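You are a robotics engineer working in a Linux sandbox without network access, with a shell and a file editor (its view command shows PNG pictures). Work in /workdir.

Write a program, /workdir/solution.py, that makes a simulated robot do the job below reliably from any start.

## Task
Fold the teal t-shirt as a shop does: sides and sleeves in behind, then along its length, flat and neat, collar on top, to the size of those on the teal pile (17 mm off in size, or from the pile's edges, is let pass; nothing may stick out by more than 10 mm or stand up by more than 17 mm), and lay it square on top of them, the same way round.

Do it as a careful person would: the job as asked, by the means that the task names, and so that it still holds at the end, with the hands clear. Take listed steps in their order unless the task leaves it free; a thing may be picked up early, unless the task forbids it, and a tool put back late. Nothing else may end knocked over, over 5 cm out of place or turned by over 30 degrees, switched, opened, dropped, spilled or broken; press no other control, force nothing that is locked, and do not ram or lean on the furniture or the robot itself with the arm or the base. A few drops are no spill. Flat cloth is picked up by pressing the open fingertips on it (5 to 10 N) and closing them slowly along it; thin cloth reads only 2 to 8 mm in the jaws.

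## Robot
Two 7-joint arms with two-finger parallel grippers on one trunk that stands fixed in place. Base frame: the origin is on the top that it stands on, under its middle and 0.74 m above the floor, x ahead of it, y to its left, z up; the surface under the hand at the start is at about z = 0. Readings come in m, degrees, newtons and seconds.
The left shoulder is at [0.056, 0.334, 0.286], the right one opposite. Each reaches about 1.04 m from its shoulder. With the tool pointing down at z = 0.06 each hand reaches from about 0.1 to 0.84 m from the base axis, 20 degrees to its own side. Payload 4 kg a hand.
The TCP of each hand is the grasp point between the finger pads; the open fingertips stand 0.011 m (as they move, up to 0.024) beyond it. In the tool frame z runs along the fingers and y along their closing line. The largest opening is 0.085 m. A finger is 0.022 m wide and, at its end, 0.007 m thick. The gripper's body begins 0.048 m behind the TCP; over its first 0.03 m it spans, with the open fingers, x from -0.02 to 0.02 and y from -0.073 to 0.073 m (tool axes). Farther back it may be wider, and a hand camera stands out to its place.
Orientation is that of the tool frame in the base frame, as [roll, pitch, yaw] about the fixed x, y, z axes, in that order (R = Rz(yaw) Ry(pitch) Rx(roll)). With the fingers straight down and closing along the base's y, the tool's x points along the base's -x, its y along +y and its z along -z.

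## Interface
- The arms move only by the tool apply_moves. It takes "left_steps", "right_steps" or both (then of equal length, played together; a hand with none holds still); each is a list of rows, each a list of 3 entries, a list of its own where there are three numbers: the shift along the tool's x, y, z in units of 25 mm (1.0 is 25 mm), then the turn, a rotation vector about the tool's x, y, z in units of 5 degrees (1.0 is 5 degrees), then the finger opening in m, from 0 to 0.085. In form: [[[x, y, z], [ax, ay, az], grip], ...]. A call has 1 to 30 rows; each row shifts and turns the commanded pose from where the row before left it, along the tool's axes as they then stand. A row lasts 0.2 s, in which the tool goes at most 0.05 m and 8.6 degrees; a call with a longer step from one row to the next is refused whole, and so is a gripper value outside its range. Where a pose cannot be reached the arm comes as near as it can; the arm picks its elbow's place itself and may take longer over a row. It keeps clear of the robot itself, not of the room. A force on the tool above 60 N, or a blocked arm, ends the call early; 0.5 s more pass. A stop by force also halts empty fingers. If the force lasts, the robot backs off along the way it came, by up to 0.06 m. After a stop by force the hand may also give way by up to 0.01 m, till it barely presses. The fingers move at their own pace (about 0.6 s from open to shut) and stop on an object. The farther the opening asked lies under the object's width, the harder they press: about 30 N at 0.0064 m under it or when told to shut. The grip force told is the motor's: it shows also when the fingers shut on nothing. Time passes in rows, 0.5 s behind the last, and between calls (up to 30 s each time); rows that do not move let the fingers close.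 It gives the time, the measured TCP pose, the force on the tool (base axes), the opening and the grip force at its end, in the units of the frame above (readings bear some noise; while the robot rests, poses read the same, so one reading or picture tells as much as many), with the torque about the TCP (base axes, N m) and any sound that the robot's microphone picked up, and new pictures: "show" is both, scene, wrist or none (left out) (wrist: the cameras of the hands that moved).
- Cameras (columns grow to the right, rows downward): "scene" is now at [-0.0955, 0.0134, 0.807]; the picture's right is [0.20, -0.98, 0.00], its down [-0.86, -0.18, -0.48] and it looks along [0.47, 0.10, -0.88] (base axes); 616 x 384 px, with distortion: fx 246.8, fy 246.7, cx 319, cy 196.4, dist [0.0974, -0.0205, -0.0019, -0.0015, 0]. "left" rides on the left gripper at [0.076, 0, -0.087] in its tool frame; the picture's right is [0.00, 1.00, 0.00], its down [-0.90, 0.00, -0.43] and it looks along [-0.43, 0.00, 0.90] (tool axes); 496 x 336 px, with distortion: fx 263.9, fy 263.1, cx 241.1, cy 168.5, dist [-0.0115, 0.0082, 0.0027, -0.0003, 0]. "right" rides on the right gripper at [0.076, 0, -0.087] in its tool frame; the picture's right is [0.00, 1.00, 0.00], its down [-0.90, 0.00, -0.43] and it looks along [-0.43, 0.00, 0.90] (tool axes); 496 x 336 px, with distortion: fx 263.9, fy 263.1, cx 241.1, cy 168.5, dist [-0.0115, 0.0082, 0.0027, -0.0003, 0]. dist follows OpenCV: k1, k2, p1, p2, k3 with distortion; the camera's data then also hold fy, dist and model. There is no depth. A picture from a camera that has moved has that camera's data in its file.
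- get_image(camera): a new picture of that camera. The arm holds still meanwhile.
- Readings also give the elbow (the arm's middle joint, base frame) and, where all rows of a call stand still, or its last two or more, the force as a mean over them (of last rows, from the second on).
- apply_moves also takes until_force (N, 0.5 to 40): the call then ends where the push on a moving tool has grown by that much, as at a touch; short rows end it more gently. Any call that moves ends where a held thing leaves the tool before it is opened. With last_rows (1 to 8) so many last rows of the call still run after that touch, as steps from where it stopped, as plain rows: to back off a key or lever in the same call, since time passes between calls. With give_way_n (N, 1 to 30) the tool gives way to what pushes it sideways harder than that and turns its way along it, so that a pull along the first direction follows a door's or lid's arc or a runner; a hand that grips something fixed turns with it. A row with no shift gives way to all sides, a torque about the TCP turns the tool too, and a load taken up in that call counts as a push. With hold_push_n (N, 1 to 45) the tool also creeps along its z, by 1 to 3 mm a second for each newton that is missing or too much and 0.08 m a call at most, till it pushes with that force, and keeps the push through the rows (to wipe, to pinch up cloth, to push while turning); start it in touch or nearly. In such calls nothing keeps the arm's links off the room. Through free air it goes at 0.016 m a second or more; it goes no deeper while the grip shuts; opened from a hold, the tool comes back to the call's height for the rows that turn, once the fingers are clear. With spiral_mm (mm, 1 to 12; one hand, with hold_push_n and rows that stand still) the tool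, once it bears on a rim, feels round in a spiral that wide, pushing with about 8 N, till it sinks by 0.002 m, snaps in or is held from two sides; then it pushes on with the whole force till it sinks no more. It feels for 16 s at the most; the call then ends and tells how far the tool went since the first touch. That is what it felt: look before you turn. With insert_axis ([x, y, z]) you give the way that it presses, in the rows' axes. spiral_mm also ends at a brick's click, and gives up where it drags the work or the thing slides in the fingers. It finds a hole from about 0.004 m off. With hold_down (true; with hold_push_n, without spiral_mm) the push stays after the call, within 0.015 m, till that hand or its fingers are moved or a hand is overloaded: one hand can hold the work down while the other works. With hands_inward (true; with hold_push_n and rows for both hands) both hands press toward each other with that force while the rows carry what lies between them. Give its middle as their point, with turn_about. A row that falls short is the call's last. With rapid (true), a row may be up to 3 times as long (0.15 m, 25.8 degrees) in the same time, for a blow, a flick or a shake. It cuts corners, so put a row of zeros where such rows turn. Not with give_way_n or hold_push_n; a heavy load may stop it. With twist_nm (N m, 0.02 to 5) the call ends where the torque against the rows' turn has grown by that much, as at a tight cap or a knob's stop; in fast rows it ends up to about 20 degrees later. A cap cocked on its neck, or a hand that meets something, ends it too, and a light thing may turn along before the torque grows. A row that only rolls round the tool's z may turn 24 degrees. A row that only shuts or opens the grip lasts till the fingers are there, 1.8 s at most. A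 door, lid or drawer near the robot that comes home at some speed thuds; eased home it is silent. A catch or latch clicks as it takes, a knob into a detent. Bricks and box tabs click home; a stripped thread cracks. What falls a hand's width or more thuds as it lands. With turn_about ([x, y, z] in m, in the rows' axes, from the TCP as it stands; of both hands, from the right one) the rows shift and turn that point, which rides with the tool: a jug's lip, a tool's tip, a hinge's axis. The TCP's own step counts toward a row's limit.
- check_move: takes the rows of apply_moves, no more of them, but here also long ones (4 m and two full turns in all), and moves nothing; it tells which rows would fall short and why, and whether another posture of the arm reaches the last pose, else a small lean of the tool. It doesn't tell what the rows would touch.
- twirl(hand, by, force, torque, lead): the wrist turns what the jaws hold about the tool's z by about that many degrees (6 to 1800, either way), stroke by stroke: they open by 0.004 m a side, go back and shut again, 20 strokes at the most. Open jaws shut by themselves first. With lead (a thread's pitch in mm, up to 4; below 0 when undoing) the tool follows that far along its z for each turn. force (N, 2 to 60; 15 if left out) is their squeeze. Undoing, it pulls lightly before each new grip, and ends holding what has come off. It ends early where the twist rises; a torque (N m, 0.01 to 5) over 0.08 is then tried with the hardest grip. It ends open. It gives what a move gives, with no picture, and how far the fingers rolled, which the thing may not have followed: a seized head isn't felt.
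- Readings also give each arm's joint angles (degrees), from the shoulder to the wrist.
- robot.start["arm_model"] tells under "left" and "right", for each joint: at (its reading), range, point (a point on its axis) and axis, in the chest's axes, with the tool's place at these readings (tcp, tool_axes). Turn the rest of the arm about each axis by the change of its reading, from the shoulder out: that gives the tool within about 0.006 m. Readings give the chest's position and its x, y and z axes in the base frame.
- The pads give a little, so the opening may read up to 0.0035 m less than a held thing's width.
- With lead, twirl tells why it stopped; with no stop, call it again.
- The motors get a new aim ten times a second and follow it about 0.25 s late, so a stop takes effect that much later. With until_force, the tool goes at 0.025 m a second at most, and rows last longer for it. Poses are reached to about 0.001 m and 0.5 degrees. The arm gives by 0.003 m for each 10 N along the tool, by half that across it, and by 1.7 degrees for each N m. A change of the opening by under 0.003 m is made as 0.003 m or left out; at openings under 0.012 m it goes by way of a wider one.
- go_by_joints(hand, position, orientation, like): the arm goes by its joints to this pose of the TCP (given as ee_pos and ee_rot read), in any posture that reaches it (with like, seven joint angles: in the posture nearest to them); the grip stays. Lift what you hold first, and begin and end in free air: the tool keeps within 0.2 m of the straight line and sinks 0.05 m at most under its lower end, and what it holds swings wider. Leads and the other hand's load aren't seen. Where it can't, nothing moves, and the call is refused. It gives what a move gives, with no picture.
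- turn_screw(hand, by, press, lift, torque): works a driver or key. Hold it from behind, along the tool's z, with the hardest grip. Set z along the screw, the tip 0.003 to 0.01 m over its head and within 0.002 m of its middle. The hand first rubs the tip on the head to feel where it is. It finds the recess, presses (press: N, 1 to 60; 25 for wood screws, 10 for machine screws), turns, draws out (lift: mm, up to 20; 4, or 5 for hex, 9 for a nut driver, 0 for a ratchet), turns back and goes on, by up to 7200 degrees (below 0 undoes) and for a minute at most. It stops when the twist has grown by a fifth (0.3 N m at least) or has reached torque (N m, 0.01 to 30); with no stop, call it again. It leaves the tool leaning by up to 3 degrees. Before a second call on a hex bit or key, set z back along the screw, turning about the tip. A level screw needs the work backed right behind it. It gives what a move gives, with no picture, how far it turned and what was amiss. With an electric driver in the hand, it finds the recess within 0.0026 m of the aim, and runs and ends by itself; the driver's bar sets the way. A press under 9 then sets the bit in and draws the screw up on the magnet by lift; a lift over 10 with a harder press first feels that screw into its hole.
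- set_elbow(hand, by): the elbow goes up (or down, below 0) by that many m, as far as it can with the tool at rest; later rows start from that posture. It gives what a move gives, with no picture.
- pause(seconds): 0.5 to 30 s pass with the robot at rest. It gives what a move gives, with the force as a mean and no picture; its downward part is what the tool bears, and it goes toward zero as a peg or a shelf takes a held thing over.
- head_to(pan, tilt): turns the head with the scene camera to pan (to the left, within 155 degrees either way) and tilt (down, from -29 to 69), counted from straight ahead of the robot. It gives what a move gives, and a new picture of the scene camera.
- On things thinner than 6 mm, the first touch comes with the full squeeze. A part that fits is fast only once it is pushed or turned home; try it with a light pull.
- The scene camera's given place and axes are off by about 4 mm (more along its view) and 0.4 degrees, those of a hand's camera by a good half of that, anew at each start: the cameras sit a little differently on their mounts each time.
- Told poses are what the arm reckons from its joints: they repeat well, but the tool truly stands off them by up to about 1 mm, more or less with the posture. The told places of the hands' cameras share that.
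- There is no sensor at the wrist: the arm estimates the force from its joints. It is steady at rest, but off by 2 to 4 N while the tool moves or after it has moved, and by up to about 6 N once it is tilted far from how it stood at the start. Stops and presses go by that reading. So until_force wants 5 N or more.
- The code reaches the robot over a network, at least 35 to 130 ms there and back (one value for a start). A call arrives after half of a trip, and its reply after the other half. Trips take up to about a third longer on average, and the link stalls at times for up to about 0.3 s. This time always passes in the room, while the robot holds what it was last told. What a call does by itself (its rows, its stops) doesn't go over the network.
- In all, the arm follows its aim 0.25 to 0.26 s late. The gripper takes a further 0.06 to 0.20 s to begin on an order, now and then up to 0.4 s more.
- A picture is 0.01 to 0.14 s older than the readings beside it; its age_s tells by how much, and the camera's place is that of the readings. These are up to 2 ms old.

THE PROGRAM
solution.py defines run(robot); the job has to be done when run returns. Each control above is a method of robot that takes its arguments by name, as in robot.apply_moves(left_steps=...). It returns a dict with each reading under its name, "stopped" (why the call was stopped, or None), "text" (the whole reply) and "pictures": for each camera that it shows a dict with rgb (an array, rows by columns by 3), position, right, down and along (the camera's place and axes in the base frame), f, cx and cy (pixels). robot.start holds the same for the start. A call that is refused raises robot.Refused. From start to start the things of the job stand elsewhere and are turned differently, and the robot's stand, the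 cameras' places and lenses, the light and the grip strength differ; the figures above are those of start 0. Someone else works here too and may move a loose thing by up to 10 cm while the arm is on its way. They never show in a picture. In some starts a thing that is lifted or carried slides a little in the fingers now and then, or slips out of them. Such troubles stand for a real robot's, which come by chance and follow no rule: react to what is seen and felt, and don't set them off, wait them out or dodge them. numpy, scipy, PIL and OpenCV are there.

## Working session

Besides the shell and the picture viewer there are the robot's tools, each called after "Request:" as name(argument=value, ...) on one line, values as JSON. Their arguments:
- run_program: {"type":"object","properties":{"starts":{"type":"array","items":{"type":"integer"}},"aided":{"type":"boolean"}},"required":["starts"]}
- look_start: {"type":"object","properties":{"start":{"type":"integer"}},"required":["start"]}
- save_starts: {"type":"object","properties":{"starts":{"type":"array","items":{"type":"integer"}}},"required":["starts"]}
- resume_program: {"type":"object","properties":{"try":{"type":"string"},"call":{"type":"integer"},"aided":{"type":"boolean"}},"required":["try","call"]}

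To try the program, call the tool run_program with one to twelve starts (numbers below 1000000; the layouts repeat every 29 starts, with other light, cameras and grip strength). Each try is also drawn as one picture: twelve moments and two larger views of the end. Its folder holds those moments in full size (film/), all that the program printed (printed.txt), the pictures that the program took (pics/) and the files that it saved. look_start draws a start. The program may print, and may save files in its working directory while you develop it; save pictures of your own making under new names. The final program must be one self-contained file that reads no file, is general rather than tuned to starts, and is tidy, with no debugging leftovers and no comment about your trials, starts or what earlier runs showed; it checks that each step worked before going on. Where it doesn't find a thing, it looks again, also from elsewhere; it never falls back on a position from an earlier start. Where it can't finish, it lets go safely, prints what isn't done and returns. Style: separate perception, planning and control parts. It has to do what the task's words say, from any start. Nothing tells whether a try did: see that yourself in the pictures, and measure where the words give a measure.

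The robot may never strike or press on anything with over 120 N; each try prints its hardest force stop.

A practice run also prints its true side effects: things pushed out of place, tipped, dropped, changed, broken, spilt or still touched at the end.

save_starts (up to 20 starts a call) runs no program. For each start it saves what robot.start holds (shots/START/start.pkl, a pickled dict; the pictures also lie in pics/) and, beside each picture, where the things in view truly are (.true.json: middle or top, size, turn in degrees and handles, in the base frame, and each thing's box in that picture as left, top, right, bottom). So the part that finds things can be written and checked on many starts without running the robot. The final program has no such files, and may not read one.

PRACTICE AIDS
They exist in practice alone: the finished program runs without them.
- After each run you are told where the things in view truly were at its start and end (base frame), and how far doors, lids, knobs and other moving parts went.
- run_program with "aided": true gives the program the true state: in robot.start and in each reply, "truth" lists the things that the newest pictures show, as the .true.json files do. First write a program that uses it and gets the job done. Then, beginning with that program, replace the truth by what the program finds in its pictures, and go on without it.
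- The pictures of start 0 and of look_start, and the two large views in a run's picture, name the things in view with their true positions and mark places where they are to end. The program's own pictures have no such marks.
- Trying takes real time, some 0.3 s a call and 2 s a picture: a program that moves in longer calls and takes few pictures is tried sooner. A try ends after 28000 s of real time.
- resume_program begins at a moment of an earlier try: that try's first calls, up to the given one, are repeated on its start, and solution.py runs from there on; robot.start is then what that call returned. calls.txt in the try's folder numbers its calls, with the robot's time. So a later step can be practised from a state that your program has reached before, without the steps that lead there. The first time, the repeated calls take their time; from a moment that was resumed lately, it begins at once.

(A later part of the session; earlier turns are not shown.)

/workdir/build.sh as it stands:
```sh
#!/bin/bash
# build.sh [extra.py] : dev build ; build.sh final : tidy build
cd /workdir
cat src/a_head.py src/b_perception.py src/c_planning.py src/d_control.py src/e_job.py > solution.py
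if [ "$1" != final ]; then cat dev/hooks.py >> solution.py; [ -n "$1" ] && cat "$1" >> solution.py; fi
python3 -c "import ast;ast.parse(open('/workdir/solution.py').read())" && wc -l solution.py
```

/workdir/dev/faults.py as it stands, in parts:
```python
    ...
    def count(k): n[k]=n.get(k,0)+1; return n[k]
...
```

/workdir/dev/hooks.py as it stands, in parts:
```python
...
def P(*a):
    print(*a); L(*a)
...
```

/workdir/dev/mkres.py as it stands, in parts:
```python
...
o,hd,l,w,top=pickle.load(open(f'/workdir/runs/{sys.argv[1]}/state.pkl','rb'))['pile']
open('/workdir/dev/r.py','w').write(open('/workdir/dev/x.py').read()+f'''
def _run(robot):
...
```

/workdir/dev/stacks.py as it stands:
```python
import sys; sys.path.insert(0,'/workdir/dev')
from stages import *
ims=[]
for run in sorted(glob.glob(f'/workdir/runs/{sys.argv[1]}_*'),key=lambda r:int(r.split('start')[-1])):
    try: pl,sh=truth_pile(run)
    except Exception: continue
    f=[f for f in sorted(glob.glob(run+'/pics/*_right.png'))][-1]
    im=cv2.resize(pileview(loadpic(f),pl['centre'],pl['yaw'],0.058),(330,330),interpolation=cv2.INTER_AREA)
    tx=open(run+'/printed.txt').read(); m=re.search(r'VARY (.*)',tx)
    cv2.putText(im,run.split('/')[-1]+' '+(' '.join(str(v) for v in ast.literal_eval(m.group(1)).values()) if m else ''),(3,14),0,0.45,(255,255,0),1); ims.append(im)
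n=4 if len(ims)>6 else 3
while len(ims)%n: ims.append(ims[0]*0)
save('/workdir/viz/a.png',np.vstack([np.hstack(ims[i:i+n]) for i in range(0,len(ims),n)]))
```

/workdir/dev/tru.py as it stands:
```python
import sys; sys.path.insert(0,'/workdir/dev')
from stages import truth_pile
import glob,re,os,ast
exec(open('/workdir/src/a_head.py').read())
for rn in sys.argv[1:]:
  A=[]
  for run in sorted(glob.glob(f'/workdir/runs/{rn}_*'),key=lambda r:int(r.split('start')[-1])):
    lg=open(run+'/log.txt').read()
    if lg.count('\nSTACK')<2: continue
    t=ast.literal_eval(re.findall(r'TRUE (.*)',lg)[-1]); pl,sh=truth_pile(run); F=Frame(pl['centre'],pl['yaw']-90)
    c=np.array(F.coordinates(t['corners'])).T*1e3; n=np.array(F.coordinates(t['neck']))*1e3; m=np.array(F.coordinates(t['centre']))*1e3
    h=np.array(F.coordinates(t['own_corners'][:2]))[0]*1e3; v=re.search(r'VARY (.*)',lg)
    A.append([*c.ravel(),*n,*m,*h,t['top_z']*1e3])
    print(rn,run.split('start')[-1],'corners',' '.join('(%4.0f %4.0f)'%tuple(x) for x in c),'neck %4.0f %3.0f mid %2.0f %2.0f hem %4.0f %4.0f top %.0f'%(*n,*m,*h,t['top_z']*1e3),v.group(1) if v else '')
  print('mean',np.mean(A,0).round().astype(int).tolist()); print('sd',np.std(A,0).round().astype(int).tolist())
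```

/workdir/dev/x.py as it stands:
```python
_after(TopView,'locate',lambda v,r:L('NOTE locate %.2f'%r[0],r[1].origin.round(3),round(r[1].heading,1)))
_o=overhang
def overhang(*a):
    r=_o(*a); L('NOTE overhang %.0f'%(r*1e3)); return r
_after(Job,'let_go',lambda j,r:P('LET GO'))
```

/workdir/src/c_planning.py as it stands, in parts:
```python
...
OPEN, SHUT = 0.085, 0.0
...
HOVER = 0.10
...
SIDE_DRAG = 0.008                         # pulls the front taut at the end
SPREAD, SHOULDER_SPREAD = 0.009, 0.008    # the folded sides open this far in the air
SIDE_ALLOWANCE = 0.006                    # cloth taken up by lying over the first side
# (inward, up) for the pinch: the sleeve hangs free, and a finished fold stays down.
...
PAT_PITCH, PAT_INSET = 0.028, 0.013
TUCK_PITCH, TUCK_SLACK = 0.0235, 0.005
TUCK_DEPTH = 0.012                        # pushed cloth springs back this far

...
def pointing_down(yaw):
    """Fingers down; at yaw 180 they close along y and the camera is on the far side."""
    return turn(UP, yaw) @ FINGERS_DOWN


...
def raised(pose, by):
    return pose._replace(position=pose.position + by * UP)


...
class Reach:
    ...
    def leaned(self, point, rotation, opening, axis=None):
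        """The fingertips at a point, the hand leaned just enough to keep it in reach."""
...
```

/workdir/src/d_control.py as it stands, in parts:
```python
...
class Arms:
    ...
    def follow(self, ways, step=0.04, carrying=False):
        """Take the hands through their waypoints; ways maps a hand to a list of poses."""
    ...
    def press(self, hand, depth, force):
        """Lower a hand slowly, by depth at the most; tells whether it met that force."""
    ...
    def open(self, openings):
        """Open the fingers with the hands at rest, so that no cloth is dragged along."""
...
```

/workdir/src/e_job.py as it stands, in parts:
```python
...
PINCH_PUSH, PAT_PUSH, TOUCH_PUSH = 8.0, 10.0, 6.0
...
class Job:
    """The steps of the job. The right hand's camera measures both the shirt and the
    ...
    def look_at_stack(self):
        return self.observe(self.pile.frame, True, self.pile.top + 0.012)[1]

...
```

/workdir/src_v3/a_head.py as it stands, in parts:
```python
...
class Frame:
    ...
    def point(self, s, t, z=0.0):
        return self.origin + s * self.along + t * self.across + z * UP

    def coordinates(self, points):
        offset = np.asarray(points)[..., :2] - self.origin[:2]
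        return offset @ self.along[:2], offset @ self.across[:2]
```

Request:
run_program(starts=[99,87,114,115,96,91,88,89,92,93,100,101], aided=true)

```text
start 99: the program ran to its end; ended at 287 s after 127 calls; force stops 0; side effects: none; picture: runs/035_start99/film.png
truly, at the start (base frame, m): teal t-shirt middle [0.39, 0.003, 0.002], its own corners (two of the hem, then the upper outer ends) [[0.629, -0.153, 0.002], [0.613, 0.18, 0.002], [0.263, 0.249, 0.003], [0.287, -0.255, 0.003]], the middle of its top edge [0.187, -0.007, 0.002], 100% lying open; dye lot cards box middle [0.615, 0.385, 0.03], turned -90.0 degrees; purple shade leaf middle [0.436, 0.495, 0.016], turned -91.0 degrees; folded teal t-shirt middle [0.409, -0.375, 0.031], turned 100.0 degrees; orange shade leaf middle [0.362, 0.495, 0.016], turned -89.0 degrees; folded teal t-shirt middle [0.398, -0.387, 0.01], turned 98.0 degrees; leaf rest middle [0.325, 0.495, 0.007], turned -90.0 degrees; blue shade leaf middle [0.288, 0.495, 0.016], turned -93.0 degrees
truly, at the end (base frame, m): teal t-shirt middle [0.416, -0.372, 0.053], its own corners (two of the hem, then the upper outer ends) [[0.338, -0.446, 0.044], [0.326, -0.349, 0.048], [0.375, -0.388, 0.057], [0.352, -0.357, 0.059]], the middle of its top edge [0.3, -0.385, 0.043], 29% lying open; purple shade leaf middle [0.436, 0.495, 0.016], turned -91.0 degrees; orange shade leaf middle [0.362, 0.495, 0.016], turned -89.0 degrees; folded teal t-shirt middle [0.41, -0.375, 0.031], turned 100.0 degrees; dye lot cards box middle [0.615, 0.385, 0.03], turned -90.0 degrees; leaf rest middle [0.325, 0.495, 0.007], turned -90.0 degrees; blue shade leaf middle [0.288, 0.495, 0.016], turned -93.0 degrees; folded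 teal t-shirt middle [0.398, -0.387, 0.01], turned 98.0 degrees; yellow shade leaf middle [0.214, 0.495, 0.016], turned -88.0 degrees
STACK s -120..110 t -100..105 disc -1 10 dh -0.4 | disc [412, -365] hd 10.3 col -118 len 227 L 91 88 84 75 R 107 106 99 86
  top 79 corners [(97, -82), (96, 91), (-107, 100), (-108, -88)]
STACK s -115..114 t -100..105 disc 3 11 dh 0.1 | disc [416, -364] hd 10.9 col -118 len 228 L 94 91 84 76 R 109 106 99 86
  top 71 corners [(95, -86), (101, 94), (-108, 101), (-97, -95)]
STACK s -115..115 t -94..96 disc 3 11 dh 0.9 | disc [416, -364] hd 11.7 col -118 len 228 L 82 85 83 76 R 100 101 99 85
  top 77 corners [(95, -86), (100, 95), (-114, 88), (-103, -87)]
The shirt lies folded on the pile.

start 87: the program ran to its end; ended at 271 s after 125 calls; force stops 0; side effects: none; picture: runs/035_start87/film.png
truly, at the start (base frame, m): teal t-shirt middle [0.376, 0.048, 0.002], its own corners (two of the hem, then the upper outer ends) [[0.608, -0.117, 0.002], [0.607, 0.216, 0.002], [0.26, 0.299, 0.003], [0.262, -0.205, 0.003]], the middle of its top edge [0.173, 0.047, 0.002], 100% lying open; dye lot cards box middle [0.615, 0.435, 0.03], turned -90.0 degrees; folded teal t-shirt middle [0.528, -0.328, 0.031], turned 85.0 degrees; folded teal t-shirt middle [0.518, -0.327, 0.01], turned 83.0 degrees; purple shade leaf middle [0.436, 0.545, 0.016], turned -91.0 degrees; orange shade leaf middle [0.362, 0.545, 0.016], turned -89.0 degrees; leaf rest middle [0.325, 0.545, 0.007], turned -90.0 degrees; blue shade leaf middle [0.288, 0.545, 0.016], turned -93.0 degrees
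truly, at the end (base frame, m): teal t-shirt middle [0.531, -0.332, 0.054], its own corners (two of the hem, then the upper outer ends) [[0.426, -0.379, 0.049], [0.448, -0.308, 0.05], [0.483, -0.339, 0.047], [0.482, -0.289, 0.059]], the middle of its top edge [0.42, -0.326, 0.044], 28% lying open; folded teal t-shirt middle [0.529, -0.328, 0.031], turned 85.0 degrees; dye lot cards box middle [0.615, 0.435, 0.03], turned -90.0 degrees; purple shade leaf middle [0.436, 0.545, 0.016], turned -91.0 degrees; folded teal t-shirt middle [0.518, -0.327, 0.01], turned 83.0 degrees; orange shade leaf middle [0.362, 0.545, 0.016], turned -89.0 degrees; leaf rest middle [0.325, 0.545, 0.007], turned -90.0 degrees; blue shade leaf middle [0.288, 0.545, 0.016], turned -93.0 degrees; yellow shade leaf middle [0.214, 0.545, 0.016], turned -88.0 degrees
STACK s -117..113 t -108..94 disc 2 -8 dh 1.3 | disc [529, -334] hd -3.3 col -119 len 229 L 102 99 95 82 R 98 92 86 72
  top 83 corners [(93, 80), (-99, 83), (-103, -92), (101, -86)]
STACK s -117..114 t -107..100 disc 6 -4 dh 0.6 | disc [534, -331] hd -3.9 col -123 len 229 L 104 100 94 80 R 102 98 90 78
  top 77 corners [(101, 82), (-93, 96), (-90, -105), (103, -87)]
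STACK s -119..114 t -96..100 disc 6 -4 dh -2.0 | disc [534, -331] hd -6.5 col -123 len 229 L 101 99 95 81 R 92 91 88 77
  top 80 corners [(101, 82), (-93, 96), (-110, -74), (103, -88)]
STACK s -119..114 t -96..97 disc 6 -4 dh -1.1 | disc [534, -331] hd -5.6 col -123 len 229 L 97 99 95 81 R 91 90 88 78
  top 80 corners [(101, 82), (-99, 84), (-110, -74), (103, -88)]
The shirt lies folded on the pile.

start 114: the program ran to its end; ended at 255 s after 115 calls; force stops 0; side effects: none; picture: runs/035_start114/film.png
truly, at the start (base frame, m): teal t-shirt middle [0.276, 0.031, 0.002], its own corners (two of the hem, then the upper outer ends) [[0.509, -0.134, 0.002], [0.506, 0.199, 0.002], [0.159, 0.282, 0.003], [0.163, -0.222, 0.003]], the middle of its top edge [0.073, 0.03, 0.002], 100% lying open; dye lot cards box middle [0.465, 0.435, 0.03], turned -90.0 degrees; purple shade leaf middle [0.286, 0.545, 0.016], turned -91.0 degrees; folded teal t-shirt middle [0.285, -0.354, 0.031], turned 93.0 degrees; folded teal t-shirt middle [0.274, -0.359, 0.01], turned 91.0 degrees; orange shade leaf middle [0.212, 0.545, 0.016], turned -89.0 degrees
truly, at the end (base frame, m): teal t-shirt middle [0.29, -0.354, 0.053], its own corners (two of the hem, then the upper outer ends) [[0.205, -0.381, 0.046], [0.215, -0.33, 0.05], [0.245, -0.355, 0.059], [0.242, -0.3, 0.058]], the middle of its top edge [0.174, -0.381, 0.043], 29% lying open; dye lot cards box middle [0.465, 0.435, 0.03], turned -90.0 degrees; folded teal t-shirt middle [0.285, -0.353, 0.031], turned 93.0 degrees; folded teal t-shirt middle [0.274, -0.359, 0.01], turned 91.0 degrees; purple shade leaf middle [0.286, 0.545, 0.016], turned -91.0 degrees; orange shade leaf middle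 [0.212, 0.545, 0.016], turned -89.0 degrees; leaf rest middle [0.175, 0.545, 0.007], turned -90.0 degrees
STACK s -116..112 t -99..98 disc -1 -10 dh 0.3 | disc [289, -362] hd 3.8 col -114 len 225 L 108 105 100 84 R 88 85 80 64
  top 79 corners [(93, -81), (100, 81), (-108, 94), (-111, -98)]
STACK s -117..117 t -100..98 disc 1 -11 dh -0.7 | disc [290, -362] hd 2.8 col -118 len 230 L 107 105 100 87 R 89 89 82 72
  top 69 corners [(100, -86), (103, 81), (-107, 96), (-111, -99)]
STACK s -117..117 t -96..99 disc 1 -10 dh -2.0 | disc [291, -362] hd 1.5 col -119 len 231 L 106 104 100 88 R 87 85 81 72
  top 69 corners [(100, -86), (103, 81), (-107, 96), (-108, -100)]
The shirt lies folded on the pile.

start 115: the program ran to its end; ended at 235 s after 109 calls; force stops 0; side effects: none; picture: runs/035_start115/film.png
truly, at the start (base frame, m): teal t-shirt middle [0.403, -0.05, 0.002], its own corners (two of the hem, then the upper outer ends) [[0.623, -0.231, 0.002], [0.645, 0.101, 0.002], [0.305, 0.21, 0.003], [0.272, -0.294, 0.003]], the middle of its top edge [0.2, -0.036, 0.002], 100% lying open; folded teal t-shirt middle [0.564, -0.399, 0.031], turned 85.0 degrees; folded teal t-shirt middle [0.554, -0.398, 0.01], turned 82.0 degrees
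truly, at the end (base frame, m): teal t-shirt middle [0.568, -0.401, 0.053], its own corners (two of the hem, then the upper outer ends) [[0.467, -0.43, 0.046], [0.491, -0.355, 0.051], [0.523, -0.453, 0.057], [0.529, -0.337, 0.061]], the middle of its top edge [0.452, -0.395, 0.042], 27% lying open; purple shade leaf middle [0.436, 0.445, 0.016], turned -91.0 degrees; orange shade leaf middle [0.362, 0.445, 0.016], turned -89.0 degrees; leaf rest middle [0.325, 0.445, 0.007], turned -90.0 degrees; folded teal t-shirt middle [0.565, -0.399, 0.031], turned 85.0 degrees; dye lot cards box middle [0.615, 0.335, 0.03], turned -90.0 degrees; blue shade leaf middle [0.288, 0.445, 0.016], turned -93.0 degrees; folded teal t-shirt middle [0.554, -0.398, 0.01], turned 82.0 degrees; yellow shade leaf middle [0.214, 0.445, 0.016], turned -88.0 degrees; back cover middle [0.41, 0.68, 0.036], turned -90.0 degrees; leaflet middle [0.609, 0.68, 0.133], turned -90.0 degrees; cover rest middle [0.41, 0.68, 0.007], turned -90.0 degrees; binding jig middle [0.305, 0.68, 0.032], turned -90.0 degrees
STACK s -118..111 t -97..91 disc 1 -4 dh 0.4 | disc [563, -403] hd -4.3 col -119 len 227 L 95 92 86 77 R 90 87 83 73
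  top 76 corners [(93, 85), (-102, 81), (-113, -79), (99, -81)]
STACK s -118..111 t -93..94 disc 3 -2 dh -0.4 | disc [566, -401] hd -5.1 col -120 len 227 L 95 93 89 79 R 90 88 85 77
  top 70 corners [(100, 84), (-97, 89), (-107, -85), (104, -83)]
The shirt lies folded on the pile.

start 96: the program ran to its end; ended at 250 s after 113 calls; force stops 0; side effects: none; picture: runs/035_start96/film.png
truly, at the start (base frame, m): teal t-shirt middle [0.412, -0.117, 0.002], its own corners (two of the hem, then the upper outer ends) [[0.639, -0.289, 0.002], [0.648, 0.043, 0.002], [0.304, 0.138, 0.003], [0.291, -0.366, 0.003]], the middle of its top edge [0.209, -0.112, 0.002], 100% lying open; folded teal t-shirt middle [0.57, -0.489, 0.031], turned 94.0 degrees; folded teal t-shirt middle [0.558, -0.496, 0.01], turned 92.0 degrees; dye lot cards box middle [0.615, 0.285, 0.03], turned -90.0 degrees; purple shade leaf middle [0.436, 0.395, 0.016], turned -91.0 degrees
truly, at the end (base frame, m): teal t-shirt middle [0.581, -0.492, 0.054], its own corners (two of the hem, then the upper outer ends) [[0.484, -0.533, 0.045], [0.494, -0.453, 0.049], [0.531, -0.507, 0.048], [0.528, -0.443, 0.062]], the middle of its top edge [0.466, -0.514, 0.043], 28% lying open; purple shade leaf middle [0.436, 0.395, 0.016], turned -91.0 degrees; orange shade leaf middle [0.362, 0.395, 0.016], turned -89.0 degrees; leaf rest middle [0.325, 0.395, 0.007], turned -90.0 degrees; blue shade leaf middle [0.288, 0.395, 0.016], turned -93.0 degrees; folded teal t-shirt middle [0.571, -0.489, 0.031], turned 94.0 degrees; dye lot cards box middle [0.615, 0.285, 0.03], turned -90.0 degrees; folded teal t-shirt middle [0.558, -0.496, 0.01], turned 92.0 degrees; yellow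 shade leaf middle [0.214, 0.395, 0.016], turned -88.0 degrees; back cover middle [0.41, 0.63, 0.036], turned -90.0 degrees; leaflet middle [0.609, 0.63, 0.133], turned -90.0 degrees; cover rest middle [0.41, 0.63, 0.007], turned -90.0 degrees; binding jig middle [0.305, 0.63, 0.032], turned -90.0 degrees
STACK s -112..113 t -104..87 disc 6 -15 dh 0.3 | disc [580, -501] hd 4.6 col -117 len 223 L 101 101 98 80 R 86 87 85 73
  top 84 corners [(99, -92), (91, 75), (-100, 75), (-107, -92)]
STACK s -115..119 t -102..91 disc 11 -14 dh -1.8 | disc [586, -499] hd 2.6 col -127 len 234 L 101 102 98 96 R 85 86 84 82
  top 73 corners [(101, -95), (105, 76), (-94, 87), (-108, -88)]
STACK s -116..118 t -99..92 disc 10 -13 dh -3.4 | disc [585, -499] hd 1.0 col -129 len 235 L 99 100 98 97 R 85 84 84 80
  top 73 corners [(100, -95), (105, 77), (-94, 87), (-108, -88)]
The shirt lies folded on the pile.

start 91: the program ran to its end; ended at 290 s after 127 calls; force stops 0; side effects: none; picture: runs/035_start91/film.png
truly, at the start (base frame, m): teal t-shirt middle [0.405, 0.04, 0.002], its own corners (two of the hem, then the upper outer ends) [[0.646, -0.113, 0.002], [0.626, 0.219, 0.002], [0.276, 0.285, 0.003], [0.305, -0.219, 0.003]], the middle of its top edge [0.202, 0.028, 0.002], 100% lying open; dye lot cards box middle [0.615, 0.435, 0.03], turned -90.0 degrees; folded teal t-shirt middle [0.517, -0.342, 0.031], turned 98.0 degrees; folded teal t-shirt middle [0.506, -0.353, 0.01], turned 96.0 degrees; purple shade leaf middle [0.436, 0.545, 0.016], turned -91.0 degrees; orange shade leaf middle [0.362, 0.545, 0.016], turned -89.0 degrees; leaf rest middle [0.325, 0.545, 0.007], turned -90.0 degrees; blue shade leaf middle [0.288, 0.545, 0.016],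 turned -93.0 degrees; yellow shade leaf middle [0.214, 0.545, 0.016], turned -88.0 degrees
truly, at the end (base frame, m): teal t-shirt middle [0.52, -0.342, 0.053], its own corners (two of the hem, then the upper outer ends) [[0.424, -0.419, 0.048], [0.407, -0.312, 0.049], [0.48, -0.386, 0.047], [0.468, -0.321, 0.058]], the middle of its top edge [0.413, -0.349, 0.044], 28% lying open; folded teal t-shirt middle [0.517, -0.342, 0.031], turned 98.0 degrees; dye lot cards box middle [0.615, 0.435, 0.03], turned -90.0 degrees; purple shade leaf middle [0.436, 0.545, 0.016], turned -91.0 degrees; folded teal t-shirt middle [0.506, -0.353, 0.01], turned 96.0 degrees; orange shade leaf middle [0.362, 0.545, 0.016], turned -89.0 degrees; leaf rest middle [0.325, 0.545, 0.007], turned -90.0 degrees; blue shade leaf middle [0.288, 0.545, 0.016], turned -93.0 degrees; yellow shade leaf middle [0.214, 0.545, 0.016], turned -88.0 degrees
STACK s -121..112 t -104..104 disc 7 9 dh -1.3 | disc [524, -334] hd 7.3 col -128 len 232 L 92 89 78 71 R 114 107 99 92
  top 78 corners [(97, -86), (93, 87), (-102, 96), (-99, -95)]
STACK s -119..112 t -105..106 disc 14 11 dh -0.2 | disc [530, -331] hd 8.4 col -133 len 229 L 94 91 83 74 R 115 111 103 90
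  top 72 corners [(103, -84), (102, 90), (-93, 103), (-98, -97)]
STACK s -121..112 t -98..97 disc 15 11 dh 0.5 | disc [530, -331] hd 9.1 col -134 len 230 L 81 87 83 75 R 107 106 103 91
  top 75 corners [(102, -84), (101, 90), (-101, 83), (-95, -94)]
The shirt lies folded on the pile.

start 88: the program ran to its end; ended at 276 s after 127 calls; force stops 0; side effects: none; picture: runs/035_start88/film.png
truly, at the start (base frame, m): teal t-shirt middle [0.399, 0.039, 0.002], its own corners (two of the hem, then the upper outer ends) [[0.636, -0.12, 0.002], [0.625, 0.212, 0.002], [0.276, 0.287, 0.003], [0.292, -0.217, 0.003]], the middle of its top edge [0.196, 0.032, 0.002], 100% lying open; dye lot cards box middle [0.565, 0.435, 0.03], turned -90.0 degrees; folded teal t-shirt middle [0.38, -0.352, 0.031], turned 91.0 degrees; folded teal t-shirt middle [0.37, -0.356, 0.01], turned 88.0 degrees; purple shade leaf middle [0.386, 0.545, 0.016], turned -91.0 degrees; orange shade leaf middle [0.312, 0.545, 0.016], turned -89.0 degrees
truly, at the end (base frame, m): teal t-shirt middle [0.383, -0.351, 0.052], its own corners (two of the hem, then the upper outer ends) [[0.279, -0.41, 0.047], [0.284, -0.3, 0.043], [0.36, -0.35, 0.058], [0.334, -0.321, 0.056]], the middle of its top edge [0.27, -0.351, 0.043], 29% lying open; dye lot cards box middle [0.565, 0.435, 0.03], turned -90.0 degrees; folded teal t-shirt middle [0.381, -0.352, 0.031], turned 91.0 degrees; purple shade leaf middle [0.386, 0.545, 0.016], turned -91.0 degrees; folded teal t-shirt middle [0.37, -0.356, 0.01], turned 88.0 degrees; orange shade leaf middle [0.312, 0.545, 0.016], turned -89.0 degrees; leaf rest middle [0.275, 0.545, 0.007], turned -90.0 degrees; blue shade leaf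 middle [0.238, 0.545, 0.016], turned -93.0 degrees; yellow shade leaf middle [0.164, 0.545, 0.016], turned -88.0 degrees
STACK s -117..113 t -104..101 disc 2 4 dh -0.6 | disc [383, -348] hd 0.5 col -119 len 228 L 96 94 90 77 R 109 101 98 82
  top 77 corners [(96, -88), (97, 89), (-102, 89), (-95, -97)]
STACK s -118..113 t -103..103 disc 6 6 dh -0.1 | disc [387, -346] hd 0.9 col -124 len 230 L 97 96 89 80 R 110 105 100 86
  top 69 corners [(98, -90), (101, 91), (-104, 93), (-91, -104)]
STACK s -119..113 t -97..99 disc 6 6 dh -0.1 | disc [387, -346] hd 0.9 col -125 len 230 L 91 93 90 81 R 103 103 100 88
  top 73 corners [(98, -90), (101, 91), (-105, 88), (-98, -91)]
The shirt lies folded on the pile.

start 89: the program ran to its end; ended at 293 s after 135 calls; force stops 0; side effects: none; picture: runs/035_start89/film.png
truly, at the start (base frame, m): teal t-shirt middle [0.395, -0.007, 0.002], its own corners (two of the hem, then the upper outer ends) [[0.64, -0.152, 0.002], [0.611, 0.18, 0.002], [0.258, 0.235, 0.003], [0.304, -0.268, 0.003]], the middle of its top edge [0.193, -0.025, 0.002], 100% lying open; folded teal t-shirt middle [0.501, -0.336, 0.031], turned 91.0 degrees; folded teal t-shirt middle [0.491, -0.34, 0.01], turned 88.0 degrees; dye lot cards box middle [0.565, 0.385, 0.03], turned -90.0 degrees; purple shade leaf middle [0.386, 0.495, 0.016], turned -91.0 degrees; orange shade leaf middle [0.312, 0.495, 0.016], turned -89.0 degrees
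truly, at the end (base frame, m): teal t-shirt middle [0.506, -0.338, 0.053], its own corners (two of the hem, then the upper outer ends) [[0.428, -0.374, 0.055], [0.408, -0.298, 0.048], [0.458, -0.362, 0.049], [0.437, -0.342, 0.051]], the middle of its top edge [0.392, -0.328, 0.043], 29% lying open; dye lot cards box middle [0.565, 0.385, 0.03], turned -90.0 degrees; purple shade leaf middle [0.386, 0.495, 0.016], turned -91.0 degrees; folded teal t-shirt middle [0.502, -0.336, 0.031], turned 91.0 degrees; orange shade leaf middle [0.312, 0.495, 0.016], turned -89.0 degrees; folded teal t-shirt middle [0.491, -0.34, 0.01], turned 88.0 degrees; leaf rest middle [0.275, 0.495, 0.007], turned -90.0 degrees; blue shade leaf middle [0.238, 0.495, 0.016], turned -93.0 degrees; yellow shade leaf middle [0.164, 0.495, 0.016], turned -88.0 degrees
STACK s -113..111 t -106..101 disc 2 6 dh 0.6 | disc [506, -332] hd 1.7 col -115 len 223 L 95 90 83 68 R 110 107 98 85
  top 83 corners [(95, -90), (92, 86), (-97, 100), (-94, -100)]
STACK s -117..113 t -105..105 disc 7 9 dh 0.3 | disc [511, -329] hd 1.4 col -124 len 228 L 95 95 88 74 R 107 112 103 90
  top 70 corners [(98, -91), (97, 92), (-98, 104), (-93, -95)]
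STACK s -116..113 t -95..100 disc 7 9 dh -0.6 | disc [511, -329] hd 0.5 col -124 len 229 L 85 90 86 74 R 103 104 102 90
  top 77 corners [(97, -92), (95, 93), (-102, 92), (-95, -93)]
STACK s -116..113 t -95..99 disc 7 9 dh -0.8 | disc [511, -329] hd 0.3 col -123 len 227 L 88 87 86 73 R 103 104 102 90
  top 77 corners [(97, -92), (95, 92), (-101, 95), (-95, -93)]
The shirt lies folded on the pile.

start 92: the program ran to its end; ended at 260 s after 119 calls; force stops 0; side effects: none; picture: runs/035_start92/film.png
truly, at the start (base frame, m): teal t-shirt middle [0.393, 0.007, 0.002], its own corners (two of the hem, then the upper outer ends) [[0.618, -0.168, 0.002], [0.631, 0.164, 0.002], [0.288, 0.264, 0.003], [0.268, -0.24, 0.003]], the middle of its top edge [0.19, 0.015, 0.002], 100% lying open; folded teal t-shirt middle [0.471, -0.38, 0.031], turned 69.0 degrees; folded teal t-shirt middle [0.462, -0.383, 0.01], turned 67.0 degrees; dye lot cards box middle [0.565, 0.385, 0.03], turned -90.0 degrees; purple shade leaf middle [0.386, 0.495, 0.016], turned -91.0 degrees
truly, at the end (base frame, m): teal t-shirt middle [0.477, -0.387, 0.053], its own corners (two of the hem, then the upper outer ends) [[0.39, -0.391, 0.048], [0.402, -0.303, 0.047], [0.435, -0.401, 0.05], [0.444, -0.335, 0.055]], the middle of its top edge [0.372, -0.34, 0.043], 28% lying open; dye lot cards box middle [0.565, 0.385, 0.03], turned -90.0 degrees; purple shade leaf middle [0.386, 0.495, 0.016], turned -91.0 degrees; folded teal t-shirt middle [0.471, -0.38, 0.031], turned 69.0 degrees; orange shade leaf middle [0.312, 0.495, 0.016], turned -89.0 degrees; folded teal t-shirt middle [0.462, -0.383, 0.01], turned 67.0 degrees; leaf rest middle [0.275, 0.495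, 0.007], turned -90.0 degrees; blue shade leaf middle [0.238, 0.495, 0.016], turned -93.0 degrees
STACK s -113..111 t -102..95 disc 4 6 dh 1.2 | disc [477, -378] hd -19.3 col -117 len 224 L 90 87 80 68 R 106 102 95 79
  top 82 corners [(96, 81), (-97, 93), (-96, -92), (97, -82)]
STACK s -115..117 t -102..96 disc 10 4 dh 0.1 | disc [482, -382] hd -20.4 col -124 len 229 L 90 88 84 73 R 104 104 98 88
  top 72 corners [(98, 87), (-98, 92), (-92, -97), (105, -86)]
STACK s -116..117 t -95..96 disc 9 4 dh -1.8 | disc [482, -382] hd -22.3 col -124 len 230 L 88 87 85 73 R 99 100 98 88
  top 78 corners [(98, 87), (-98, 92), (-97, -89), (105, -86)]
The shirt lies folded on the pile.

start 93: the program ran to its end; ended at 266 s after 121 calls; force stops 0; side effects: none; picture: runs/035_start93/film.png
truly, at the start (base frame, m): teal t-shirt middle [0.384, 0.017, 0.002], its own corners (two of the hem, then the upper outer ends) [[0.615, -0.15, 0.002], [0.616, 0.183, 0.002], [0.27, 0.27, 0.003], [0.269, -0.235, 0.003]], the middle of its top edge [0.181, 0.017, 0.002], 100% lying open; dye lot cards box middle [0.565, 0.385, 0.03], turned -90.0 degrees; folded teal t-shirt middle [0.383, -0.374, 0.031], turned 94.0 degrees; folded teal t-shirt middle [0.371, -0.38, 0.01], turned 91.0 degrees; purple shade leaf middle [0.386, 0.495, 0.016], turned -91.0 degrees; orange shade leaf middle [0.312, 0.495, 0.016], turned -89.0 degrees; leaf rest middle [0.275, 0.495, 0.007], turned -90.0 degrees
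truly, at the end (base frame, m): teal t-shirt middle [0.387, -0.373, 0.054], its own corners (two of the hem, then the upper outer ends) [[0.284, -0.42, 0.046], [0.286, -0.325, 0.045], [0.338, -0.396, 0.047], [0.33, -0.352, 0.061]], the middle of its top edge [0.28, -0.37, 0.044], 27% lying open; dye lot cards box middle [0.565, 0.385, 0.03], turned -90.0 degrees; purple shade leaf middle [0.386, 0.495, 0.016], turned -91.0 degrees; folded teal t-shirt middle [0.384, -0.374, 0.031], turned 94.0 degrees; orange shade leaf middle [0.312, 0.495, 0.016], turned -89.0 degrees; folded teal t-shirt middle [0.371, -0.38, 0.01], turned 91.0 degrees; leaf rest middle [0.275, 0.495, 0.007], turned -90.0 degrees; blue shade leaf middle [0.238, 0.495, 0.016], turned -93.0 degrees; yellow shade leaf middle [0.164, 0.495, 0.016], turned -88.0 degrees
STACK s -114..111 t -101..99 disc 5 7 dh -1.1 | disc [387, -368] hd 3.0 col -116 len 221 L 89 87 79 64 R 109 103 96 75
  top 86 corners [(95, -83), (95, 77), (-92, 99), (-91, -99)]
STACK s -111..111 t -99..103 disc 11 7 dh -1.6 | disc [394, -368] hd 2.5 col -123 len 222 L 93 93 85 67 R 107 104 97 79
  top 73 corners [(96, -86), (98, 88), (-92, 101), (-91, -95)]
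STACK s -113..111 t -99..94 disc 11 7 dh 1.5 | disc [394, -367] hd 5.7 col -124 len 222 L 84 87 85 68 R 103 102 99 79
  top 78 corners [(96, -87), (98, 88), (-103, 81), (-91, -96)]
The shirt lies folded on the pile.

start 100: the program ran to its end; ended at 289 s after 137 calls; force stops 0; side effects: none; picture: runs/035_start100/film.png
truly, at the start (base frame, m): teal t-shirt middle [0.357, 0.009, 0.002], its own corners (two of the hem, then the upper outer ends) [[0.591, -0.154, 0.002], [0.586, 0.179, 0.002], [0.238, 0.259, 0.003], [0.246, -0.245, 0.003]], the middle of its top edge [0.154, 0.006, 0.002], 100% lying open; folded teal t-shirt middle [0.355, -0.377, 0.031], turned 105.0 degrees; folded teal t-shirt middle [0.345, -0.389, 0.01], turned 102.0 degrees; dye lot cards box middle [0.565, 0.385, 0.03], turned -90.0 degrees; purple shade leaf middle [0.386, 0.495, 0.016], turned -91.0 degrees; orange shade leaf middle [0.312, 0.495, 0.016], turned -89.0 degrees
truly, at the end (base frame, m): teal t-shirt middle [0.361, -0.37, 0.054], its own corners (two of the hem, then the upper outer ends) [[0.285, -0.475, 0.049], [0.266, -0.347, 0.049], [0.324, -0.405, 0.047], [0.307, -0.356, 0.054]], the middle of its top edge [0.25, -0.396, 0.043], 28% lying open; dye lot cards box middle [0.565, 0.385, 0.03], turned -90.0 degrees; purple shade leaf middle [0.386, 0.495, 0.016], turned -91.0 degrees; folded teal t-shirt middle [0.356, -0.378, 0.031], turned 106.0 degrees; orange shade leaf middle [0.312, 0.495, 0.016], turned -89.0 degrees; folded teal t-shirt middle [0.346, -0.389, 0.01], turned 103.0 degrees; leaf rest middle [0.275, 0.495, 0.007], turned -90.0 degrees; blue shade leaf middle [0.238, 0.495, 0.016], turned -93.0 degrees;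 yellow shade leaf middle [0.164, 0.495, 0.016], turned -88.0 degrees
STACK s -115..112 t -102..107 disc 3 7 dh -0.3 | disc [359, -370] hd 14.9 col -117 len 225 L 97 93 89 72 R 109 105 96 81
  top 86 corners [(97, -80), (98, 85), (-95, 105), (-94, -100)]
STACK s -114..112 t -98..115 disc 7 16 dh -0.9 | disc [360, -360] hd 14.3 col -121 len 225 L 95 95 86 72 R 114 111 101 83
  top 74 corners [(99, -75), (101, 94), (-96, 113), (-93, -92)]
STACK s -115..112 t -98..104 disc 7 13 dh 1.2 | disc [361, -363] hd 16.4 col -122 len 226 L 90 90 82 72 R 109 106 99 82
  top 83 corners [(99, -75), (100, 92), (-88, 105), (-94, -93)]
STACK s -113..113 t -101..101 disc 7 11 dh 2.4 | disc [362, -365] hd 17.6 col -122 len 226 L 89 87 82 72 R 108 106 99 81
  top 85 corners [(101, -75), (99, 92), (-124, 64), (-91, -97)]
The shirt lies folded on the pile.

start 101: the program ran to its end; ended at 271 s after 119 calls; force stops 0; side effects: none; picture: runs/035_start101/film.png
truly, at the start (base frame, m): teal t-shirt middle [0.448, 0.045, 0.002], its own corners (two of the hem, then the upper outer ends) [[0.673, -0.129, 0.002], [0.685, 0.203, 0.002], [0.342, 0.301, 0.003], [0.324, -0.203, 0.003]], the middle of its top edge [0.245, 0.052, 0.002], 100% lying open; folded teal t-shirt middle [0.509, -0.35, 0.031], turned 78.0 degrees; folded teal t-shirt middle [0.499, -0.349, 0.01], turned 75.0 degrees; dye lot cards box middle [0.615, 0.435, 0.03], turned -90.0 degrees
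truly, at the end (base frame, m): teal t-shirt middle [0.516, -0.353, 0.054], its own corners (two of the hem, then the upper outer ends) [[0.435, -0.38, 0.046], [0.447, -0.32, 0.049], [0.503, -0.347, 0.062], [0.464, -0.3, 0.058]], the middle of its top edge [0.394, -0.329, 0.041], 29% lying open; folded teal t-shirt middle [0.511, -0.348, 0.031], turned 77.0 degrees; dye lot cards box middle [0.615, 0.435, 0.03], turned -90.0 degrees; purple shade leaf middle [0.436, 0.545, 0.016], turned -91.0 degrees; orange shade leaf middle [0.362, 0.545, 0.016], turned -89.0 degrees; folded teal t-shirt middle [0.499, -0.348, 0.01], turned 75.0 degrees; leaf rest middle [0.325, 0.545, 0.007], turned -90.0 degrees; blue shade leaf middle [0.288, 0.545, 0.016], turned -93.0 degrees; yellow shade leaf middle [0.214, 0.545, 0.016], turned -88.0 degrees
STACK s -119..110 t -105..88 disc -10 -2 dh 2.8 | disc [505, -351] hd -9.1 col -106 len 225 L 91 88 82 72 R 97 97 89 76
  top 84 corners [(83, 78), (-121, 78), (-102, -106), (95, -86)]
STACK s -117..113 t -104..89 disc -6 -3 dh 2.5 | disc [509, -353] hd -9.3 col -109 len 226 L 92 90 85 71 R 97 95 90 75
  top 72 corners [(94, 78), (-121, 79), (-105, -107), (96, -86)]
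STACK s -115..115 t -93..93 disc -5 1 dh -1.0 | disc [511, -350] hd -12.8 col -111 len 227 L 90 90 86 73 R 94 91 89 77
  top 74 corners [(98, 78), (-118, 86), (-101, -99), (94, -86)]
The shirt lies folded on the pile.
```

```bash
cd /workdir && python3 dev/stacks.py 035; python3 dev/prof.py 035; python3 dev/tru.py 035; for n in $(ls runs | cut -d_ -f1 | uniq); do d=$(ls -d runs/${n}_* | head -1); echo "$n $(ls -d runs/${n}_* | wc -l): $(grep -oE 'def [a-z_]*(creas|iron|pat|smooth|press|strok|tuck|nudg|drag|slid)[a-z_]*' $d/solution.py | sort -u | cut -c5- | tr '\n' ' ') $(grep -h VARY $d/printed.txt | cut -c1-100)"; done
```

```text
035_start87    L  95  97  96  96  93  91  90 R  91  94  93  93  92  90  92 far 110 114 110 near 113 117 yaw -0.7 off   1 top 80 
035_start88    L  95  98  99  96  96  95  92 R  96  96  97  96  94  92  94 far 111 114 111 near 116 117 yaw -0.1 off   0 top 73 
035_start89    L  92  96  94  93  93  91  91 R  95  95  97  96  95  95  95 far 111 116 114 near 109 111 yaw -0.5 off  -1 top 77 
035_start91    L  88  93  95  95  94  90  89 R 100  99  97  97  94  92  90 far 109 112 110 near 120 111 yaw  1.6 off  -2 top 75 
035_start92    L  90  93  92  90  87  85  84 R  94  96  97  97  97  95  93 far 112 118 115 near 111 112 yaw -1.1 off  -3 top 78 
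035_start93    L  85  88  91  92  91  89  87 R  98  99  99  96  93  92  92 far 108 111 109 near 112 110 yaw  1.6 off  -3 top 78 
035_start96    L  92  92  93  91  88  86  85 R  91  92  92  96  96  96  96 far 117 122 119 near 109 108 yaw -2.4 off  -2 top 73 
035_start99    L  84  92  94  93  93  92  92 R  90  93  95  92  90  88  87 far 116 120 118 near 109 106 yaw  1.7 off   0 top 77 
035_start100   L  87  99  96  91  93  92  90 R 101 102 101  96  90  87  86 far 112 116 113 near 108 108 yaw  2.7 off  -1 top 85 
035_start101   L  89  91  92  89  87  85  84 R  89  92  91  92  91  87  88 far 116 121 117 near 107 105 yaw -0.6 off  -1 top 74 
035_start114   L  99  99  98  95  93  89  88 R  94  92  91  92  91  88  86 far 115 121 116 near 106 103 yaw -1.1 off   2 top 69 
035_start115   L  93  93  92  89  87  86  87 R  89  93  91  89  87  86  86 far 107 110 108 near 118 117 yaw -0.3 off   0 top 70 
mean [91, 94, 94, 93, 91, 89, 88, 94, 95, 95, 94, 92, 91, 90, 112, 116, 113, 111, 110, 0, -1]
sd   [4.3, 3.2, 2.4, 2.5, 3.0, 3.0, 2.7, 4.0, 3.2, 3.3, 2.5, 2.7, 3.2, 3.4, 3.3, 4.0, 3.6, 4.3, 4.4, 1.4, 1.6]
035 87 corners ( 101   85) (-101   86) (-110  -74) ( 104  -86) neck -108  -7 mid  3 -4 hem  -97  -81 top 80 
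035 88 corners (  99  -91) ( 103   91) (-104   88) ( -98  -91) neck -110   3 mid  3  1 hem -102  -95 top 73 
035 89 corners ( 101  -94) (  99   90) ( -98   94) ( -92  -95) neck -109  10 mid  5 -2 hem  -74  -92 top 77 
035 91 corners ( 104  -85) ( 100   90) (-102   81) ( -94  -97) neck -104   8 mid  3 -0 hem -103 -105 top 75 
035 92 corners (  99   86) ( -98   90) ( -95  -92) ( 107  -87) neck -107   2 mid  8 -4 hem  -72  -92 top 78 
035 93 corners (  97  -89) (  98   87) (-104   79) ( -91  -98) neck -102  11 mid  4  1 hem -102  -93 top 78 
035 96 corners ( 105  -93) ( 109   81) ( -91   90) (-104  -87) neck -105 -18 mid 11 -4 hem  -89  -73 top 73 
035 99 corners ( 102  -87) ( 105   95) (-110   85) ( -97  -90) neck -109   9 mid  7  2 hem  -82  -77 top 77 
035 100 corners ( 105  -77) ( 102   92) (-122   63) ( -89  -99) neck -106   9 mid  8  5 hem  -93  -78 top 85 
035 101 corners ( 105   79) (-112   86) ( -95 -100) ( 101  -87) neck -117  -3 mid  7 -1 hem  -66  -67 top 74 
035 114 corners ( 106  -84) ( 107   85) (-104   98) (-103 -100) neck -112 -21 mid  5 -0 hem  -81  -69 top 69 
035 115 corners (  99   86) ( -99   90) (-108  -86) ( 105  -82) neck -112  -6 mid  4 -2 hem  -94  -77 top 70 
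mean [102, -30, 34, 88, -104, 27, -29, -92, -108, 0, 6, -1, -88, -83, 76]
sd [3, 81, 97, 4, 8, 82, 95, 6, 4, 10, 2, 3, 12, 11, 4]
003 1:  
004 1:  
005 1:  
006 1:  
007 1:  
008 1:  
009 1:  
010 1:  
011 1:  
012 1:  
013 1:  
014 1:  
015 1:  
016 1:  
017 4:  
018 4: crease_points crease_sides patches plan_creasing  
019 6: crease_points crease_sides patches plan_creasing  VARY {'CREASE': True}
020 1: crease_points crease_sides patches plan_creasing  
021 12: crease_points crease_sides patches plan_creasing  VARY {'MIDDLE_INSET': 0.038, 'MIDDLE_OPENING': 0.06, 'MIDDLE_PUSH': 8, 'CREASE': True}
022 1: crease_points crease_sides patches plan_creasing  
023 6: crease_points crease_sides patches plan_creasing  VARY {'CREASE_DEPTH': 0.001, 'CREASE_INSET': 0.008, 'CREASE_DWELL': 5}
024 6: crease_points crease_sides pat patches patting_points plan_creasing  VARY {'V': 'B', 'CREASE': True}
025 12: pat patches patting_points plan_patting  
026 1: pat patches patting_points plan_patting  
027 1: pat patches patting_points plan_patting  
028 10: pat_down patches pick_patch plan_patting press  
029 12: pat_down patches pick_patch plan_patting press  
030 1: pat_down patches pick_patch plan_patting plan_tucks press tuck_in  
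031 1: pat_down patches pick_patch plan_patting plan_tucks press tuck_in  
032 10: pat_down patches pick_patch plan_patting plan_tucks press  
033 8: pat_down patches pick_patch plan_patting plan_tucks press  
034 1: pat_down patches pick_patch plan_patting plan_tucks press  
035 12: pat_down patches pick_patch plan_patting plan_tucks press  grep: runs/003_start6/solution.py: No such file or directory
grep: runs/003_start6/printed.txt: No such file or directory
```

View /workdir/viz/a.png

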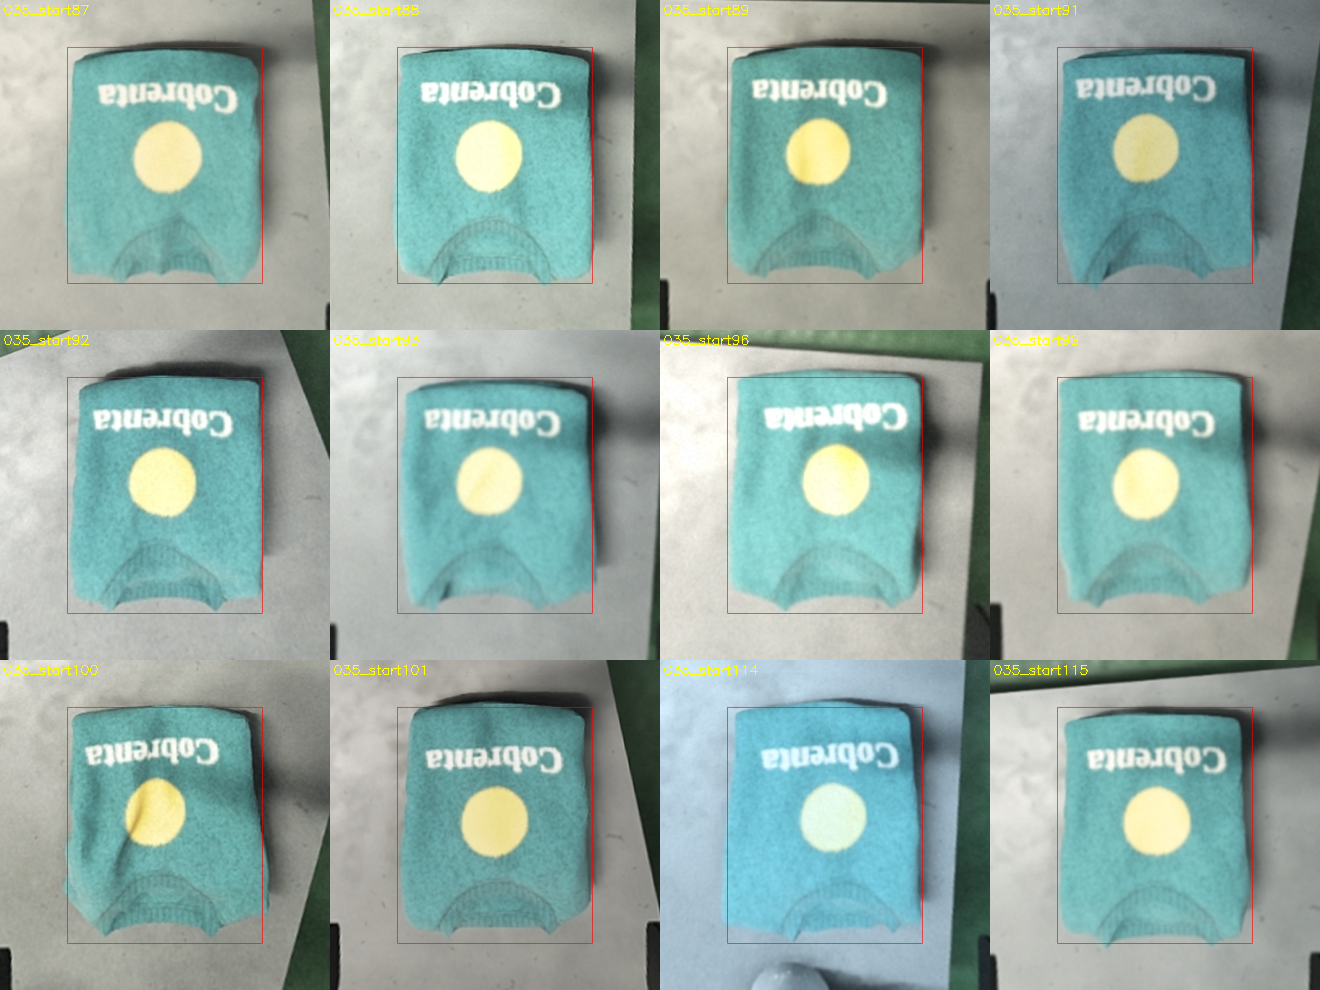

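```bash
cd /workdir && python3 - <<'EOF'
def sub(f,a,b):
    s=open(f).read(); assert s.count(a)==1,(f,a,s.count(a)); open(f,'w').write(s.replace(a,b))
C='src/c_planning.py'
sub(C,'SIDE_ALLOWANCE = 0.006','SIDE_ALLOWANCE = 0.005')
sub(C,'SPREAD, SHOULDER_SPREAD = 0.009, 0.008','SPREAD, SHOULDER_SPREAD = 0.009, 0.012')
sub(C,'TUCK_PITCH, TUCK_SLACK = 0.0235, 0.005','TUCK_PITCH, TUCK_SLACK = 0.0235, 0.007')
sub(C,'TUCK_DEPTH = 0.012 ','TUCK_DEPTH = 0.009 ')
open('dev/y.py','w').write(open('dev/x.py').read()+'''
_TK=[]
_pt=plan_tucks
def plan_tucks(reach,stack,pile):
    w=_pt(reach,stack,pile)
    for way in w:
        s,t=pile.frame.coordinates(way[2].position); _TK.append((round(float(s),2),int(np.sign(t))))
    P('TUCKS',len(w)); return w
_sq=Job.square_up
def _sq2(j):
    try: _sq(j)
    except Failure as f: P('FAULT',f)
    if not _TK: return
    P('REPAT'); pile=j.pile; up=pointing_down(pile.frame.heading+180); back=[]
    for inset in (0.03,0.055):
      for s,k in sorted(set(_TK)):
        pose=j.arms.reach['right'].leaned(pile.frame.point(max(s,-0.085),k*(pile.width/2-inset),pile.top),up,SHUT)
        j.arms.follow({'right':back+[raised(pose,0.055),raised(pose,0.024)]}); j.arms.press('right',0.025,PAT_PUSH); back=[raised(pose,0.055)]
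      j.arms.follow({'right':[raised(back[0],HOVER)]}); back=[]; j.look_at_stack()
Job.square_up=_sq2
''')
EOF
./build.sh dev/y.py
```

```text
1038 solution.py
```

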